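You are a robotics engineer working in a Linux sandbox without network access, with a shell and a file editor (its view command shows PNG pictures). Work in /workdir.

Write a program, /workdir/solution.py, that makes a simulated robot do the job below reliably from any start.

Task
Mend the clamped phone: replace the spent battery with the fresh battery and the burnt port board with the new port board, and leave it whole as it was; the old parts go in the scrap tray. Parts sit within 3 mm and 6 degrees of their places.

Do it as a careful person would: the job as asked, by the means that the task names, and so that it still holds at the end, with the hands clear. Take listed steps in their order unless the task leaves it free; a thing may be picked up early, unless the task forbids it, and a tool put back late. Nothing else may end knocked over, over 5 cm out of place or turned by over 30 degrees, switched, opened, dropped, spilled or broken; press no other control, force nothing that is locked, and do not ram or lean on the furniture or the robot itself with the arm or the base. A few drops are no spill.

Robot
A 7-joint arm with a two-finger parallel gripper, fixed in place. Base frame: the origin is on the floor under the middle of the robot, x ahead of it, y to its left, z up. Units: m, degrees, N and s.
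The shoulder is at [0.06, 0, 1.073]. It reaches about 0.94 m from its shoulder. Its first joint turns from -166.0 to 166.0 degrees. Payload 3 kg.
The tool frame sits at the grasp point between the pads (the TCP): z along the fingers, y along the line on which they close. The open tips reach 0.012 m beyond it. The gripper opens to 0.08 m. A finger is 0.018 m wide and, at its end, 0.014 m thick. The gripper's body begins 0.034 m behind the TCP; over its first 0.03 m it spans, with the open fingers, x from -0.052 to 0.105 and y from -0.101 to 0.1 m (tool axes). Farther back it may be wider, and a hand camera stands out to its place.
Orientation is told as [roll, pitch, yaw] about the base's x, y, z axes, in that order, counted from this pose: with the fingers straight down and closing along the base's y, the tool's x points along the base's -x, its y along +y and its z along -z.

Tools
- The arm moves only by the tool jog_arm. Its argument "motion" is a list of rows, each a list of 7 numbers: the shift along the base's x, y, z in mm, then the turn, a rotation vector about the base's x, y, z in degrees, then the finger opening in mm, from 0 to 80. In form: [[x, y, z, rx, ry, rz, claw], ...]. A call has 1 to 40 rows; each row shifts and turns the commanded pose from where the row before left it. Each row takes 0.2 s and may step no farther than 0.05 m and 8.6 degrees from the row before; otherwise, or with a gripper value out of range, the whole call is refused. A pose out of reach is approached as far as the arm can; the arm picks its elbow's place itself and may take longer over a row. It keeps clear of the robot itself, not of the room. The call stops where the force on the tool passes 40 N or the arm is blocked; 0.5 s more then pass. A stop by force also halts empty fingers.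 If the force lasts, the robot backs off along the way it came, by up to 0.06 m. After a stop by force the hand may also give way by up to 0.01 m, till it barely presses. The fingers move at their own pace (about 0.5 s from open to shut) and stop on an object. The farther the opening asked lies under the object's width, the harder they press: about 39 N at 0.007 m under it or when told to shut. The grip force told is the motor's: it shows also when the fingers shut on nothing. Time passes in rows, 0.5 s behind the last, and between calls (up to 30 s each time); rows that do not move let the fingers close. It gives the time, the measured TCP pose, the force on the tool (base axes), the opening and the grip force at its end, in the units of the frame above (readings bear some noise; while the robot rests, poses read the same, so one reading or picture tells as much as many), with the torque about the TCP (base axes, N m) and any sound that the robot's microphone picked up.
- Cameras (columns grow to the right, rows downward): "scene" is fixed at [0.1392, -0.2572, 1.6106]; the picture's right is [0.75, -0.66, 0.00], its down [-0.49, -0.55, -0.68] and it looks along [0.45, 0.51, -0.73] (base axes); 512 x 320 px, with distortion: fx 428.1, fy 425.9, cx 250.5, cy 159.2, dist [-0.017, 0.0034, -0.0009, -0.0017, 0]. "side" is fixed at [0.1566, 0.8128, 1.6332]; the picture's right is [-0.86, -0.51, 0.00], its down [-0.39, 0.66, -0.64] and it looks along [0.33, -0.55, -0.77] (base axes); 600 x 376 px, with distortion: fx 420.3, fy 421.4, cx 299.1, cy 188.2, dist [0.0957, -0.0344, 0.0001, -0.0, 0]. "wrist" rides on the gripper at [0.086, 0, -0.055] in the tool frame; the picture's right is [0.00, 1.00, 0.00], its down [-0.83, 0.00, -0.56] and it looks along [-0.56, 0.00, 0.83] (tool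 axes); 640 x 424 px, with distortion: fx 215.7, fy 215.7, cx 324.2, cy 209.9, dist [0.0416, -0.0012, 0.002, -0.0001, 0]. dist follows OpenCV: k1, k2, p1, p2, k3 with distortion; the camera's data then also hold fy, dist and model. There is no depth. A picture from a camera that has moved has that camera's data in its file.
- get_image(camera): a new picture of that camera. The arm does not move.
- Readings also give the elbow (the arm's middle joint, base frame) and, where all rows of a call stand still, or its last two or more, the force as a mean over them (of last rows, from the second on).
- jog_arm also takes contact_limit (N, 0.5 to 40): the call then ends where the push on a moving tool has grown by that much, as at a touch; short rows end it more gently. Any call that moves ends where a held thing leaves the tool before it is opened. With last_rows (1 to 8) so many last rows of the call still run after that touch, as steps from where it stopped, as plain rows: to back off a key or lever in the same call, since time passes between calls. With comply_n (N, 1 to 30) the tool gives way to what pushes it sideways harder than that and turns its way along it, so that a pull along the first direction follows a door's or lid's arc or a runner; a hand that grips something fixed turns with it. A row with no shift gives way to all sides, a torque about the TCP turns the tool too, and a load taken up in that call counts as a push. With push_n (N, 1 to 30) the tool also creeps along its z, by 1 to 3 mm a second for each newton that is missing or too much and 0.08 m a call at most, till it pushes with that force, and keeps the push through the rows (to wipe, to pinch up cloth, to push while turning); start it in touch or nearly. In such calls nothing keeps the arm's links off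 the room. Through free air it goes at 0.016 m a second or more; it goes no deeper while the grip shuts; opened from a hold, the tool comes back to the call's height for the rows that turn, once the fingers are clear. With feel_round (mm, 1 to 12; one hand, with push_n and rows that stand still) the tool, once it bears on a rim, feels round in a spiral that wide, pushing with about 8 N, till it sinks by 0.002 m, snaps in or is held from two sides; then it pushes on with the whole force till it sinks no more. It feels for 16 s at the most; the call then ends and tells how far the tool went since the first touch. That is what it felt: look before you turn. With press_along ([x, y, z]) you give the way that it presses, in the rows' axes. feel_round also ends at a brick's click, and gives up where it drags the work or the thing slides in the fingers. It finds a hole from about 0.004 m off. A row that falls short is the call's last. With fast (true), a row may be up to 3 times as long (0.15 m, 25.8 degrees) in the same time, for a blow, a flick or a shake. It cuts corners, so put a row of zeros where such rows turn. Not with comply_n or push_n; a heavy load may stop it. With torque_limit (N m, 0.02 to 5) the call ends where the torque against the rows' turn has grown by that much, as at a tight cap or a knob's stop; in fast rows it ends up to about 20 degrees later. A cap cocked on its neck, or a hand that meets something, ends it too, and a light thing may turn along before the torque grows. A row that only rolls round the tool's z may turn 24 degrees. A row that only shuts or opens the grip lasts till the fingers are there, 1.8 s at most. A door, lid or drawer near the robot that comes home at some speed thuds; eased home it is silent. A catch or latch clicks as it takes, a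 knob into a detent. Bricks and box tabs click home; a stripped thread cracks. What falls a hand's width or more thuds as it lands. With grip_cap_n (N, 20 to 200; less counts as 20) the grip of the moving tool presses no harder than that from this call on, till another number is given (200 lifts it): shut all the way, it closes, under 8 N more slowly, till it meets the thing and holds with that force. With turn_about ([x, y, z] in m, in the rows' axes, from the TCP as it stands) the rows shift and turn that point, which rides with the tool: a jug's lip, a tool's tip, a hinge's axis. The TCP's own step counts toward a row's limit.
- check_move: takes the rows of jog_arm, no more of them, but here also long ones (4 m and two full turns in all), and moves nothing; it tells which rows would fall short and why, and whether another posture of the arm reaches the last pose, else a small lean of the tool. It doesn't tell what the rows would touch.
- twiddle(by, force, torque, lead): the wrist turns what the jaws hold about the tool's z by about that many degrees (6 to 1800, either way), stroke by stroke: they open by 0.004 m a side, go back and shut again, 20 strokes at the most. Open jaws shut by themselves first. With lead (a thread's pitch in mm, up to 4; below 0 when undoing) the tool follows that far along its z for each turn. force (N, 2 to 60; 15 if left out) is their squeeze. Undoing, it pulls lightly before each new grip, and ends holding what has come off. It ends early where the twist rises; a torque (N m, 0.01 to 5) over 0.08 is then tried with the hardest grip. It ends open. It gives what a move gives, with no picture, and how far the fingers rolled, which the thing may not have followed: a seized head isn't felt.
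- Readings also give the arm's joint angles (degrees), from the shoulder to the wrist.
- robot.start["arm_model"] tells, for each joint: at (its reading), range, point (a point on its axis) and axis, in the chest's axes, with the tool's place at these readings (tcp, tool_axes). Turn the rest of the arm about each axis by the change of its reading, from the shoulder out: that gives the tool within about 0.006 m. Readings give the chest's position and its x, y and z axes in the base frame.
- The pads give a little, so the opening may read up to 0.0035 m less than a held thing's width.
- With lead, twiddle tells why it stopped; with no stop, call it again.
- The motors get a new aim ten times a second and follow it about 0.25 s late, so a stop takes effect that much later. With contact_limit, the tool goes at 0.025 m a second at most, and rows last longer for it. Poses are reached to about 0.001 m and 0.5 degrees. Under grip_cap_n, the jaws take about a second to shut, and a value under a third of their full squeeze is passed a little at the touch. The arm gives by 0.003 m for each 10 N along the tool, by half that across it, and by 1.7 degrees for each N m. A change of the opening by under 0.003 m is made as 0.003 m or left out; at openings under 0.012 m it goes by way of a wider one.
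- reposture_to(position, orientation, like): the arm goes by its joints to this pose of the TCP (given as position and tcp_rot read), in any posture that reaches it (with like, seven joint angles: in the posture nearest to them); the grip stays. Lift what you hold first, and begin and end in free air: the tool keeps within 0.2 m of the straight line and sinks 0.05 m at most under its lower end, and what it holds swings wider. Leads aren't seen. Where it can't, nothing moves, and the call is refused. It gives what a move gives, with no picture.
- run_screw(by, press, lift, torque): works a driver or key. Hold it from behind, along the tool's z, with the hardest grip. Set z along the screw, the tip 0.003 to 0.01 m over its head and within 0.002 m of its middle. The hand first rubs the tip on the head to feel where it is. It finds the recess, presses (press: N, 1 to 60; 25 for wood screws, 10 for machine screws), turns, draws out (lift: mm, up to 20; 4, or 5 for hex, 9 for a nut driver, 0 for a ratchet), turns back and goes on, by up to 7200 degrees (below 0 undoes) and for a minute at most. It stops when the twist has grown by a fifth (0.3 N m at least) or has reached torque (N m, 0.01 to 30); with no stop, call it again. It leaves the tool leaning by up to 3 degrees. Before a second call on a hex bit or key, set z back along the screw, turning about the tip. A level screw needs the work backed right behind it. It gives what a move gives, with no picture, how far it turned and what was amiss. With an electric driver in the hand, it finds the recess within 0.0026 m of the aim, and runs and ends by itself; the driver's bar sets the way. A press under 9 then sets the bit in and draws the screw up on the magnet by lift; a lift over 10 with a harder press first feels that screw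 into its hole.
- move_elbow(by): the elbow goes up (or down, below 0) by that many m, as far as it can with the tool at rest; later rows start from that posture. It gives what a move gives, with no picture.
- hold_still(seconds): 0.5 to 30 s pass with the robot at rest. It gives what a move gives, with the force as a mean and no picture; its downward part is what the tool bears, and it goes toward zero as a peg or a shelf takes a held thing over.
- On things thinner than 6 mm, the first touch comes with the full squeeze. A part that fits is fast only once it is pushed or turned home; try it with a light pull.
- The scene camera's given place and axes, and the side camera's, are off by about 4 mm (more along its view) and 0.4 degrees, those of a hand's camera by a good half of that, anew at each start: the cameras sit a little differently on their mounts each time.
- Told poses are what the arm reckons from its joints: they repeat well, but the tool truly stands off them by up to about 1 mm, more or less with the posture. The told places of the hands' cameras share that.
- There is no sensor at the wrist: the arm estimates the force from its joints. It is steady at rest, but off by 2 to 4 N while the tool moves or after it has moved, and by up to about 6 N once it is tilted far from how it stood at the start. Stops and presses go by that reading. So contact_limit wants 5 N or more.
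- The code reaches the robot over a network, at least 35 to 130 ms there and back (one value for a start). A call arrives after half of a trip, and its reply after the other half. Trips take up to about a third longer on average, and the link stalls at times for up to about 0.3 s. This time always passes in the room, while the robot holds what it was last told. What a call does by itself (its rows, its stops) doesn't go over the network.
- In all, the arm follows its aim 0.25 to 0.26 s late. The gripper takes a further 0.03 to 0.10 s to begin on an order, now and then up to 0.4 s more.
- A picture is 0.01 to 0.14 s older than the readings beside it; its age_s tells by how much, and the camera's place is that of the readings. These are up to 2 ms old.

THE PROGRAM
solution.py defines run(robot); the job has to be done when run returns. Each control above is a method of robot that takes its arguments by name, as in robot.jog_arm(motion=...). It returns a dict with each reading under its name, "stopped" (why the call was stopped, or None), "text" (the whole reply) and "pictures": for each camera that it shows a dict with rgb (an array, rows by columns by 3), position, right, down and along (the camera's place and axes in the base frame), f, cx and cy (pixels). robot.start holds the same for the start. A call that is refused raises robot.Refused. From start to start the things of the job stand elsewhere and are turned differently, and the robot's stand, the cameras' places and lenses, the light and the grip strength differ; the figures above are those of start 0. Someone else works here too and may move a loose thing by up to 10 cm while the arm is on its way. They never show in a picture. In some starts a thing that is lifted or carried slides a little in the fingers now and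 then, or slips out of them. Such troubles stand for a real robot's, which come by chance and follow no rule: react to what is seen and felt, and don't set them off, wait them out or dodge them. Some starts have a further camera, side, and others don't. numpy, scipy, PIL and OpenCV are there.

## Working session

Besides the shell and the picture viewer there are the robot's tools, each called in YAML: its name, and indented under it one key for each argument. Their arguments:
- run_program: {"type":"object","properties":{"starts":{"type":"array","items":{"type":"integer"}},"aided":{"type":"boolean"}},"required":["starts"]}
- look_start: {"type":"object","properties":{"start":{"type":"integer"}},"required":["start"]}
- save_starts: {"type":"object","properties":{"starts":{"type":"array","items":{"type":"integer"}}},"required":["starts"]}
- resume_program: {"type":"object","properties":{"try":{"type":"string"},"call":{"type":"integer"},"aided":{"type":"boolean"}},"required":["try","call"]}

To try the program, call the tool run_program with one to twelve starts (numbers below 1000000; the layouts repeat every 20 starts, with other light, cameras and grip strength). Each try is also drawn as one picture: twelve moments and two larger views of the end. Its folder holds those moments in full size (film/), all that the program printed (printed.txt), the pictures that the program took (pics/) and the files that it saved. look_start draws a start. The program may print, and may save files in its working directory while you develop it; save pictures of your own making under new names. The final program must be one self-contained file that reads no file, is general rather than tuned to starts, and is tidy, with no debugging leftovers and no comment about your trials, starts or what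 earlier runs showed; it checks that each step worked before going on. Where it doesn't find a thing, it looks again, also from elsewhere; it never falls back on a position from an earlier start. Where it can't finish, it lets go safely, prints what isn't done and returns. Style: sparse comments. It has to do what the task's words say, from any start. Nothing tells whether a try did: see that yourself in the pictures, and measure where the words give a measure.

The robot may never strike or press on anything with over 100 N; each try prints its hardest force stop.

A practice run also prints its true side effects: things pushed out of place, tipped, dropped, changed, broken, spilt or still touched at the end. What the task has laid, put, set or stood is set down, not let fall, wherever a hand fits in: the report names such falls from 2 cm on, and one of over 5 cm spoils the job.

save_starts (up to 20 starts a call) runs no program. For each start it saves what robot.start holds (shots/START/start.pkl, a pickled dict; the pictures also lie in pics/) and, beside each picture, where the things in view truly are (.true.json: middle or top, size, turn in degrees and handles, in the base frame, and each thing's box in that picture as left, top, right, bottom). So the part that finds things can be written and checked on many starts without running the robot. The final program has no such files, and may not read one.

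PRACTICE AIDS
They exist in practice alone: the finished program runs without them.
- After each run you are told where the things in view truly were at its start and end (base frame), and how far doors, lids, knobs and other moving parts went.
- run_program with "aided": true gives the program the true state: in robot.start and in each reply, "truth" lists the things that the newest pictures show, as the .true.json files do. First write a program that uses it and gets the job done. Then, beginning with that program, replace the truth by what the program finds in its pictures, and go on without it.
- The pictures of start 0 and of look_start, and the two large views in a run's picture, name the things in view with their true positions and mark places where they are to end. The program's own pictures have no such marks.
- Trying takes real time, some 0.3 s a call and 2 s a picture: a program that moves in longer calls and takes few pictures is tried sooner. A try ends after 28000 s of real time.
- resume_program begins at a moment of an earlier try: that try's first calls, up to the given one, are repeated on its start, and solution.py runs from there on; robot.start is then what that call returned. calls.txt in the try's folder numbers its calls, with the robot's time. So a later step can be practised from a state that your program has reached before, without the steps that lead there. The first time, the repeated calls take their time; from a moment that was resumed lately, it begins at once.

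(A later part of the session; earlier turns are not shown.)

run_program:
  starts: [1005,2106,3207,4308,5409,6510,7611,8712,9813,10914,12015,13116]
  aided: false

```text
start 1005: the program ran to its end; ended at 776 s after 740 calls; force stops 0; side effects: none; picture: runs/033_start1005/film.png
truly, at the start (base frame, m): new port board middle [0.595, 0.425, 0.757], turned -89.0 degrees; fresh battery middle [0.679, 0.427, 0.757], turned -89.0 degrees; purple back cover middle [0.645, 0.2, 0.784], turned -90.0 degrees; scrap top [0.625, 0.552, 0.746], turned 0.0 degrees; small module board middle [0.54, -0.435, 0.748], turned -90.0 degrees
truly, at the end (base frame, m): new port board middle [0.576, 0.2, 0.772], turned -91.0 degrees; fresh battery middle [0.639, 0.2, 0.772], turned -90.0 degrees; purple back cover middle [0.645, 0.2, 0.784], turned -90.0 degrees; spent battery middle [0.615, 0.568, 0.749], turned -90.0 degrees; burnt port board middle [0.592, 0.514, 0.749], turned -180.0 degrees; scrap top [0.625, 0.552, 0.746], turned 0.0 degrees; spares board middle [0.652, 0.427, 0.748], turned -89.0 degrees; phone leaflet middle [0.967, 0.246, 0.873], turned -89.0 degrees; scrap tray middle [0.625, 0.552, 0.752], turned 0.0 degrees
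The phone is mended.

start 2106: the program ran to its end; ended at 819 s after 806 calls; force stops 0; side effects: none; picture: runs/033_start2106/film.png
truly, at the start (base frame, m): new port board middle [0.734, 0.368, 0.757], turned -94.0 degrees; fresh battery middle [0.817, 0.363, 0.757], turned -94.0 degrees; purple back cover middle [0.745, 0.15, 0.784], turned -90.0 degrees; scrap top [0.725, 0.502, 0.746], turned 0.0 degrees
truly, at the end (base frame, m): new port board middle [0.676, 0.15, 0.772], turned -90.0 degrees; fresh battery middle [0.739, 0.15, 0.772], turned -90.0 degrees; purple back cover middle [0.745, 0.15, 0.784], turned -90.0 degrees; spent battery middle [0.717, 0.518, 0.749], turned -90.0 degrees; burnt port board middle [0.692, 0.463, 0.749], turned 180.0 degrees; scrap top [0.725, 0.502, 0.746], turned 0.0 degrees; spares board middle [0.79, 0.365, 0.748], turned -94.0 degrees; phone leaflet middle [1.081, 0.08, 0.873], turned -97.0 degrees; scrap tray middle [0.725, 0.502, 0.752], turned 0.0 degrees
the loudspeaker has moved; trying again
The phone is mended.

start 3207: the program ran to its end; ended at 711 s after 713 calls; force stops 0; side effects: none; picture: runs/033_start3207/film.png
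truly, at the start (base frame, m): new port board middle [0.538, 0.41, 0.757], turned -88.0 degrees; fresh battery middle [0.621, 0.413, 0.757], turned -88.0 degrees; purple back cover middle [0.645, 0.2, 0.784], turned -90.0 degrees; scrap top [0.625, 0.552, 0.746], turned 0.0 degrees
truly, at the end (base frame, m): new port board middle [0.576, 0.2, 0.772], turned -90.0 degrees; fresh battery middle [0.639, 0.2, 0.772], turned -90.0 degrees; purple back cover middle [0.645, 0.2, 0.784], turned -90.0 degrees; spent battery middle [0.616, 0.569, 0.749], turned -90.0 degrees; burnt port board middle [0.591, 0.514, 0.749], turned 180.0 degrees; scrap top [0.625, 0.552, 0.746], turned 0.0 degrees; spares board middle [0.595, 0.412, 0.748], turned -88.0 degrees; phone leaflet middle [0.994, 0.143, 0.873], turned -88.0 degrees; scrap tray middle [0.625, 0.552, 0.752], turned 0.0 degrees
The phone is mended.

start 4308: the program ran to its end; ended at 772 s after 706 calls; force stops 0; side effects: none; picture: runs/033_start4308/film.png
truly, at the start (base frame, m): new port board middle [0.623, 0.327, 0.757], turned -102.0 degrees; fresh battery middle [0.704, 0.309, 0.757], turned -102.0 degrees; purple back cover middle [0.645, 0.1, 0.784], turned -90.0 degrees; scrap top [0.625, 0.452, 0.746], turned 0.0 degrees; spares board middle [0.678, 0.315, 0.748], turned -102.0 degrees; scrap tray middle [0.625, 0.452, 0.752], turned 0.0 degrees
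truly, at the end (base frame, m): new port board middle [0.576, 0.1, 0.772], turned -90.0 degrees; fresh battery middle [0.639, 0.1, 0.772], turned -90.0 degrees; purple back cover middle [0.645, 0.1, 0.784], turned -90.0 degrees; spent battery middle [0.616, 0.469, 0.749], turned -90.0 degrees; burnt port board middle [0.592, 0.415, 0.749], turned 180.0 degrees; scrap top [0.625, 0.452, 0.746], turned 0.0 degrees; spares board middle [0.678, 0.315, 0.748], turned -102.0 degrees; phone leaflet middle [0.938, 0.104, 0.873], turned -88.0 degrees; scrap tray middle [0.625, 0.452, 0.752], turned 0.0 degrees
The phone is mended.

start 5409: the program ran to its end; ended at 727 s after 714 calls; force stops 0; side effects: none; picture: runs/033_start5409/film.png
truly, at the start (base frame, m): new port board middle [0.544, 0.282, 0.757], turned -92.0 degrees; fresh battery middle [0.627, 0.278, 0.757], turned -92.0 degrees; purple back cover middle [0.645, 0.1, 0.784], turned -90.0 degrees; scrap top [0.625, 0.452, 0.746], turned 0.0 degrees; spares board middle [0.601, 0.279, 0.748], turned -92.0 degrees; scrap tray middle [0.625, 0.452, 0.752], turned 0.0 degrees
truly, at the end (base frame, m): new port board middle [0.576, 0.101, 0.772], turned -90.0 degrees; fresh battery middle [0.639, 0.1, 0.772], turned -90.0 degrees; purple back cover middle [0.645, 0.1, 0.784], turned -90.0 degrees; spent battery middle [0.616, 0.468, 0.749], turned -90.0 degrees; burnt port board middle [0.592, 0.414, 0.749], turned 180.0 degrees; scrap top [0.625, 0.452, 0.746], turned 0.0 degrees; spares board middle [0.601, 0.279, 0.748], turned -92.0 degrees; phone leaflet middle [0.965, 0.085, 0.873], turned -93.0 degrees; scrap tray middle [0.625, 0.452, 0.752], turned 0.0 degrees
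The phone is mended.

start 6510: the program ran to its end; ended at 770 s after 761 calls; force stops 0; side effects: none; picture: runs/033_start6510/film.png
truly, at the start (base frame, m): new port board middle [0.54, 0.245, 0.757], turned -75.0 degrees; fresh battery middle [0.62, 0.267, 0.757], turned -75.0 degrees; purple back cover middle [0.645, 0.05, 0.784], turned -90.0 degrees; scrap top [0.625, 0.402, 0.746], turned 0.0 degrees; spares board middle [0.595, 0.26, 0.748], turned -75.0 degrees
truly, at the end (base frame, m): new port board middle [0.576, 0.05, 0.772], turned -90.0 degrees; fresh battery middle [0.639, 0.05, 0.772], turned -90.0 degrees; purple back cover middle [0.645, 0.05, 0.784], turned -90.0 degrees; spent battery middle [0.616, 0.419, 0.749], turned -90.0 degrees; burnt port board middle [0.591, 0.366, 0.749], turned 180.0 degrees; scrap top [0.625, 0.402, 0.746], turned 0.0 degrees; spares board middle [0.595, 0.26, 0.748], turned -75.0 degrees; phone leaflet middle [0.934, 0.068, 0.873], turned -89.0 degrees; scrap tray middle [0.625, 0.402, 0.752], turned 0.0 degrees
the part slipped out of the fingers; trying again
The phone is mended.

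start 7611: the program ran to its end; ended at 748 s after 738 calls; force stops 0; side effects: none; picture: runs/033_start7611/film.png
truly, at the start (base frame, m): new port board middle [0.527, 0.303, 0.757], turned -105.0 degrees; fresh battery middle [0.607, 0.282, 0.757], turned -105.0 degrees; purple back cover middle [0.645, 0.1, 0.784], turned -90.0 degrees; scrap top [0.625, 0.452, 0.746], turned 0.0 degrees; spares board middle [0.582, 0.288, 0.748], turned -105.0 degrees; scrap tray middle [0.625, 0.452, 0.752], turned 0.0 degrees; screen spray middle [0.497, 0.75, 0.8], turned -90.0 degrees
truly, at the end (base frame, m): new port board middle [0.576, 0.1, 0.772], turned -90.0 degrees; fresh battery middle [0.639, 0.1, 0.772], turned -90.0 degrees; purple back cover middle [0.645, 0.1, 0.784], turned -90.0 degrees; spent battery middle [0.616, 0.469, 0.749], turned -90.0 degrees; burnt port board middle [0.591, 0.415, 0.749], turned 180.0 degrees; scrap top [0.625, 0.452, 0.746], turned 0.0 degrees; spares board middle [0.582, 0.288, 0.748], turned -105.0 degrees; phone leaflet middle [0.98, 0.062, 0.873], turned -84.0 degrees; scrap tray middle [0.625, 0.452, 0.752], turned 0.0 degrees
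the shield has moved; trying again
The phone is mended.

start 8712: the program ran to its end; ended at 749 s after 712 calls; force stops 0; side effects: none; picture: runs/033_start8712/film.png
truly, at the start (base frame, m): new port board middle [0.572, 0.376, 0.757], turned -101.0 degrees; fresh battery middle [0.654, 0.36, 0.757], turned -101.0 degrees; purple back cover middle [0.695, 0.15, 0.784], turned -90.0 degrees; scrap top [0.675, 0.502, 0.746], turned 0.0 degrees; spares board middle [0.628, 0.365, 0.748], turned -101.0 degrees; scrap tray middle [0.675, 0.502, 0.752], turned 0.0 degrees
truly, at the end (base frame, m): new port board middle [0.626, 0.15, 0.772], turned -90.0 degrees; fresh battery middle [0.689, 0.15, 0.772], turned -90.0 degrees; purple back cover middle [0.695, 0.15, 0.784], turned -90.0 degrees; spent battery middle [0.666, 0.519, 0.749], turned -90.0 degrees; burnt port board middle [0.642, 0.465, 0.749], turned -179.0 degrees; scrap top [0.675, 0.502, 0.746], turned 0.0 degrees; spares board middle [0.628, 0.365, 0.748], turned -101.0 degrees; phone leaflet middle [1.02, 0.098, 0.873], turned -85.0 degrees; scrap tray middle [0.675, 0.502, 0.752], turned 0.0 degrees
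The phone is mended.

start 9813: the program ran to its end; ended at 935 s after 877 calls; force stops 0; side effects: none; picture: runs/033_start9813/film.png
truly, at the start (base frame, m): new port board middle [0.559, 0.45, 0.757], turned -102.0 degrees; fresh battery middle [0.641, 0.433, 0.757], turned -102.0 degrees; purple back cover middle [0.595, 0.25, 0.784], turned -90.0 degrees; scrap top [0.575, 0.602, 0.746], turned 0.0 degrees
truly, at the end (base frame, m): new port board middle [0.526, 0.25, 0.772], turned -90.0 degrees; fresh battery middle [0.589, 0.25, 0.772], turned -90.0 degrees; purple back cover middle [0.595, 0.25, 0.784], turned -90.0 degrees; spent battery middle [0.568, 0.619, 0.749], turned -90.0 degrees; burnt port board middle [0.542, 0.565, 0.749], turned -180.0 degrees; scrap top [0.575, 0.602, 0.746], turned 0.0 degrees; spares board middle [0.616, 0.44, 0.748], turned -103.0 degrees; phone leaflet middle [0.917, 0.223, 0.873], turned -92.0 degrees; scrap tray middle [0.575, 0.602, 0.752], turned 0.0 degrees
the part slipped out of the fingers; trying again
the hand doesn't fit at the spent battery; trying again
the fingers don't get round the spent battery; trying again
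The phone is mended.

start 10914: the program ran to its end; ended at 967 s after 887 calls; force stops 0; side effects: none; picture: runs/033_start10914/film.png
truly, at the start (base frame, m): new port board middle [0.498, 0.451, 0.757], turned -104.0 degrees; fresh battery middle [0.579, 0.43, 0.757], turned -104.0 degrees; purple back cover middle [0.595, 0.25, 0.784], turned -90.0 degrees; scrap top [0.575, 0.602, 0.746], turned 0.0 degrees
truly, at the end (base frame, m): new port board middle [0.526, 0.25, 0.772], turned -90.0 degrees; fresh battery middle [0.589, 0.25, 0.772], turned -90.0 degrees; purple back cover middle [0.595, 0.25, 0.784], turned -90.0 degrees; spent battery middle [0.569, 0.619, 0.749], turned -90.0 degrees; burnt port board middle [0.542, 0.564, 0.749], turned 180.0 degrees; scrap top [0.575, 0.602, 0.746], turned 0.0 degrees; spares board middle [0.553, 0.437, 0.748], turned -104.0 degrees; phone leaflet middle [0.955, 0.236, 0.873], turned -93.0 degrees; scrap tray middle [0.575, 0.602, 0.752], turned 0.0 degrees
the part slipped out of the fingers; trying again
something is in the way; trying again
something is in the way; trying again
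The phone is mended.

start 12015: the program ran to its end; ended at 744 s after 715 calls; force stops 0; side effects: none; picture: runs/033_start12015/film.png
truly, at the start (base frame, m): new port board middle [0.155, 0.584, 0.757], turned -16.0 degrees; fresh battery middle [0.178, 0.665, 0.757], turned -16.0 degrees; purple back cover middle [0.279, 0.492, 0.784], turned -45.0 degrees; scrap top [0.016, 0.726, 0.746], turned 45.0 degrees; spares board middle [0.171, 0.639, 0.748], turned -16.0 degrees
truly, at the end (base frame, m): new port board middle [0.23, 0.443, 0.772], turned -45.0 degrees; fresh battery middle [0.274, 0.487, 0.772], turned -45.0 degrees; purple back cover middle [0.279, 0.492, 0.784], turned -45.0 degrees; spent battery middle [-0.002, 0.732, 0.749], turned -45.0 degrees; burnt port board middle [0.018, 0.675, 0.749], turned -136.0 degrees; scrap top [0.016, 0.726, 0.746], turned 45.0 degrees; spares board middle [0.171, 0.639, 0.748], turned -16.0 degrees; phone leaflet middle [0.577, 0.644, 0.873], turned -49.0 degrees; scrap tray middle [0.016, 0.726, 0.752], turned 45.0 degrees
The phone is mended.

start 13116: the program ran to its end; ended at 764 s after 701 calls; force stops 0; side effects: none; picture: runs/033_start13116/film.png
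truly, at the start (base frame, m): new port board middle [0.632, 0.39, 0.757], turned -110.0 degrees; fresh battery middle [0.711, 0.362, 0.757], turned -110.0 degrees; purple back cover middle [0.695, 0.2, 0.784], turned -90.0 degrees; scrap top [0.675, 0.552, 0.746], turned 0.0 degrees; spares board middle [0.686, 0.371, 0.748], turned -110.0 degrees
truly, at the end (base frame, m): new port board middle [0.626, 0.2, 0.772], turned -90.0 degrees; fresh battery middle [0.689, 0.2, 0.772], turned -90.0 degrees; purple back cover middle [0.695, 0.2, 0.784], turned -90.0 degrees; spent battery middle [0.667, 0.568, 0.749], turned -90.0 degrees; burnt port board middle [0.643, 0.513, 0.749], turned 180.0 degrees; scrap top [0.675, 0.552, 0.746], turned 0.0 degrees; spares board middle [0.686, 0.371, 0.748], turned -110.0 degrees; phone leaflet middle [1.04, 0.291, 0.873], turned -86.0 degrees; scrap tray middle [0.675, 0.552, 0.752], turned 0.0 degrees
The phone is mended.
```

View /workdir/runs/033_start10914/film.png

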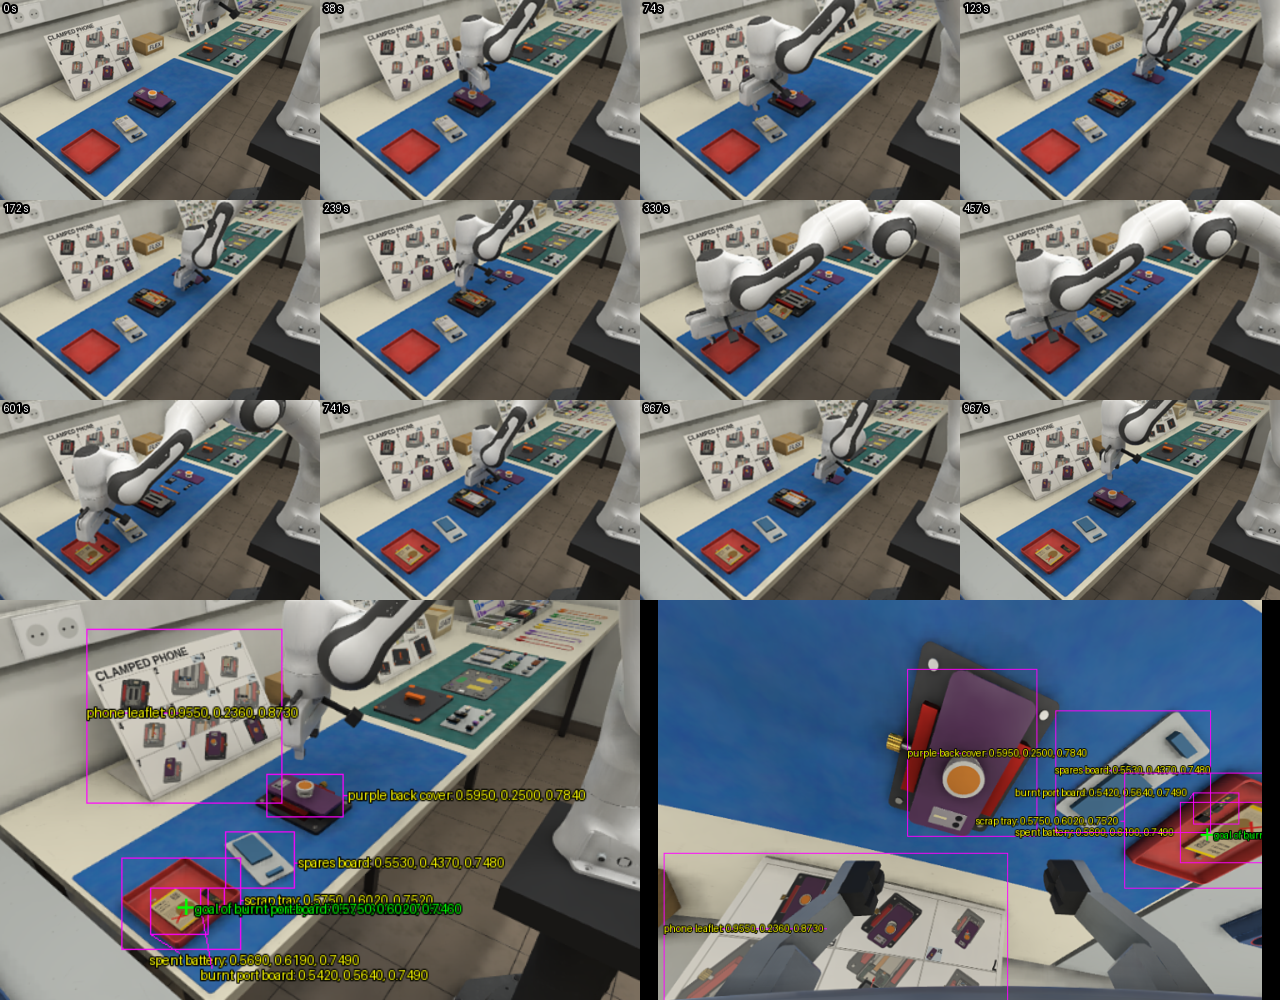

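```bash
cd /workdir && cmp solution.py final.py && cmp solution.py runs/033_start10914/solution.py && echo same; for s in 9813 10914; do echo == $s; cat runs/033_start$s/printed.txt; grep -v -E 's (jog_arm|hold_still|get_image)$' runs/033_start$s/calls.txt | cut -c1-200 | head -20; done; grep -c . runs/03[23]_*/printed.txt; grep -l slipped runs/03[23]_*/printed.txt; grep -l moved runs/03[23]_*/printed.txt
```

```text
same
== 9813
the part slipped out of the fingers; trying again
the hand doesn't fit at the spent battery; trying again
the fingers don't get round the spent battery; trying again
The phone is mended.
== 10914
the part slipped out of the fingers; trying again
something is in the way; trying again
something is in the way; trying again
The phone is mended.
runs/032_start313/printed.txt:2
runs/032_start334/printed.txt:1
runs/032_start355/printed.txt:1
runs/032_start376/printed.txt:2
runs/032_start397/printed.txt:1
runs/032_start418/printed.txt:3
runs/032_start439/printed.txt:1
runs/032_start460/printed.txt:1
runs/032_start481/printed.txt:2
runs/032_start502/printed.txt:1
runs/032_start523/printed.txt:1
runs/032_start544/printed.txt:1
runs/033_start1005/printed.txt:1
runs/033_start10914/printed.txt:4
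runs/033_start12015/printed.txt:1
runs/033_start13116/printed.txt:1
runs/033_start2106/printed.txt:2
runs/033_start3207/printed.txt:1
runs/033_start4308/printed.txt:1
runs/033_start5409/printed.txt:1
runs/033_start6510/printed.txt:2
runs/033_start7611/printed.txt:2
runs/033_start8712/printed.txt:1
runs/033_start9813/printed.txt:4
runs/032_start418/printed.txt
runs/032_start481/printed.txt
runs/033_start10914/printed.txt
runs/033_start6510/printed.txt
runs/033_start9813/printed.txt
runs/032_start313/printed.txt
runs/032_start376/printed.txt
runs/032_start418/printed.txt
runs/033_start2106/printed.txt
runs/033_start7611/printed.txt
```

```bash
cd /workdir && for d in runs/03[23]_start*; do cmp -s solution.py $d/solution.py || echo "differs: $d"; done; ls -d runs/03[23]_start* | wc -l; python -m py_compile solution.py && echo compiles; echo '-- imports'; grep -n -E '^(import|from) ' solution.py; echo '-- file access / aids'; grep -n -E 'truth|pickle|imwrite|imread|np\.load|np\.save|[^._a-z]open\(' solution.py; echo '-- comments'; grep -n '#' solution.py; tail -12 solution.py
```

```text
24
compiles
-- imports
6:from collections import Counter
7:from dataclasses import dataclass, replace
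9:import cv2
10:import numpy as np
11:from scipy.spatial.transform import Rotation
-- file access / aids
512:    def open(self, width):
-- comments
63:# ---------------------------------------------------------------- seeing
280:# ---------------------------------------------------------------- the things
283:TIP = 12.0  # from the TCP to the fingertips
295:    slack: float = 0  # how far the fingers may be set off along the thing
309:    size: tuple  # length, width and height
310:    grips: tuple = (Grip(0, 0, 40, 0, 0, 80),)  # the first one also fits in the phone
311:    seat: tuple = (0, 0, 0)  # in the clamp's frame
312:    press: tuple = (0, 0)  # where fingertips push it home
313:    marks: tuple = ()  # x, y, z and range of blueness of patches that tell it from lookalikes
315:    levels: tuple = (3, 16, 29)  # heights over the mat at which it is sought
393:# ---------------------------------------------------------------- the arm
398:        if x < 99 or abs(y) < 99]  # the underside of the gripper's body, in the tool's frame
547:            # Under load the arm yields outwards, so it is led inwards by as much.
555:# ---------------------------------------------------------------- the job
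558:FORCES = (26, 30, 34, 37, 37)  # N, try by try
559:CARRY = 43  # a carried part's underside, over the mat
560:CLEAR = 84  # the empty hand's TCP, over the mat
561:OVER_BATTERY = 45  # the lowest TCP, over the mat, at which the fingers clear the battery
562:SURE = 0.5  # the share of a thing's edges that must be found
613:        self.last = {}  # where each thing was last seen
615:        self.misses = Counter()  # failed grips in a row, for each part
616:        self.opening = 80  # the opening with which the held part was taken
914:        if part is FLEX:  # pushed in the grip, it would bring the fingers against the battery


def run(robot):
    job, plan = Job(robot), plan_for(TAKEN_OUT)
    try:
        job.work(plan)
        print("The phone is mended.")
    except (Stuck, robot.Refused) as reason:
        left = (f"{step.__name__.replace('_', ' ')} the {part.name}" for step, part in plan)
        print(f"Stopped: {reason}. Not done: {'; '.join(left)}.")
    job.let_go()
    job.arm.lift(80)
```

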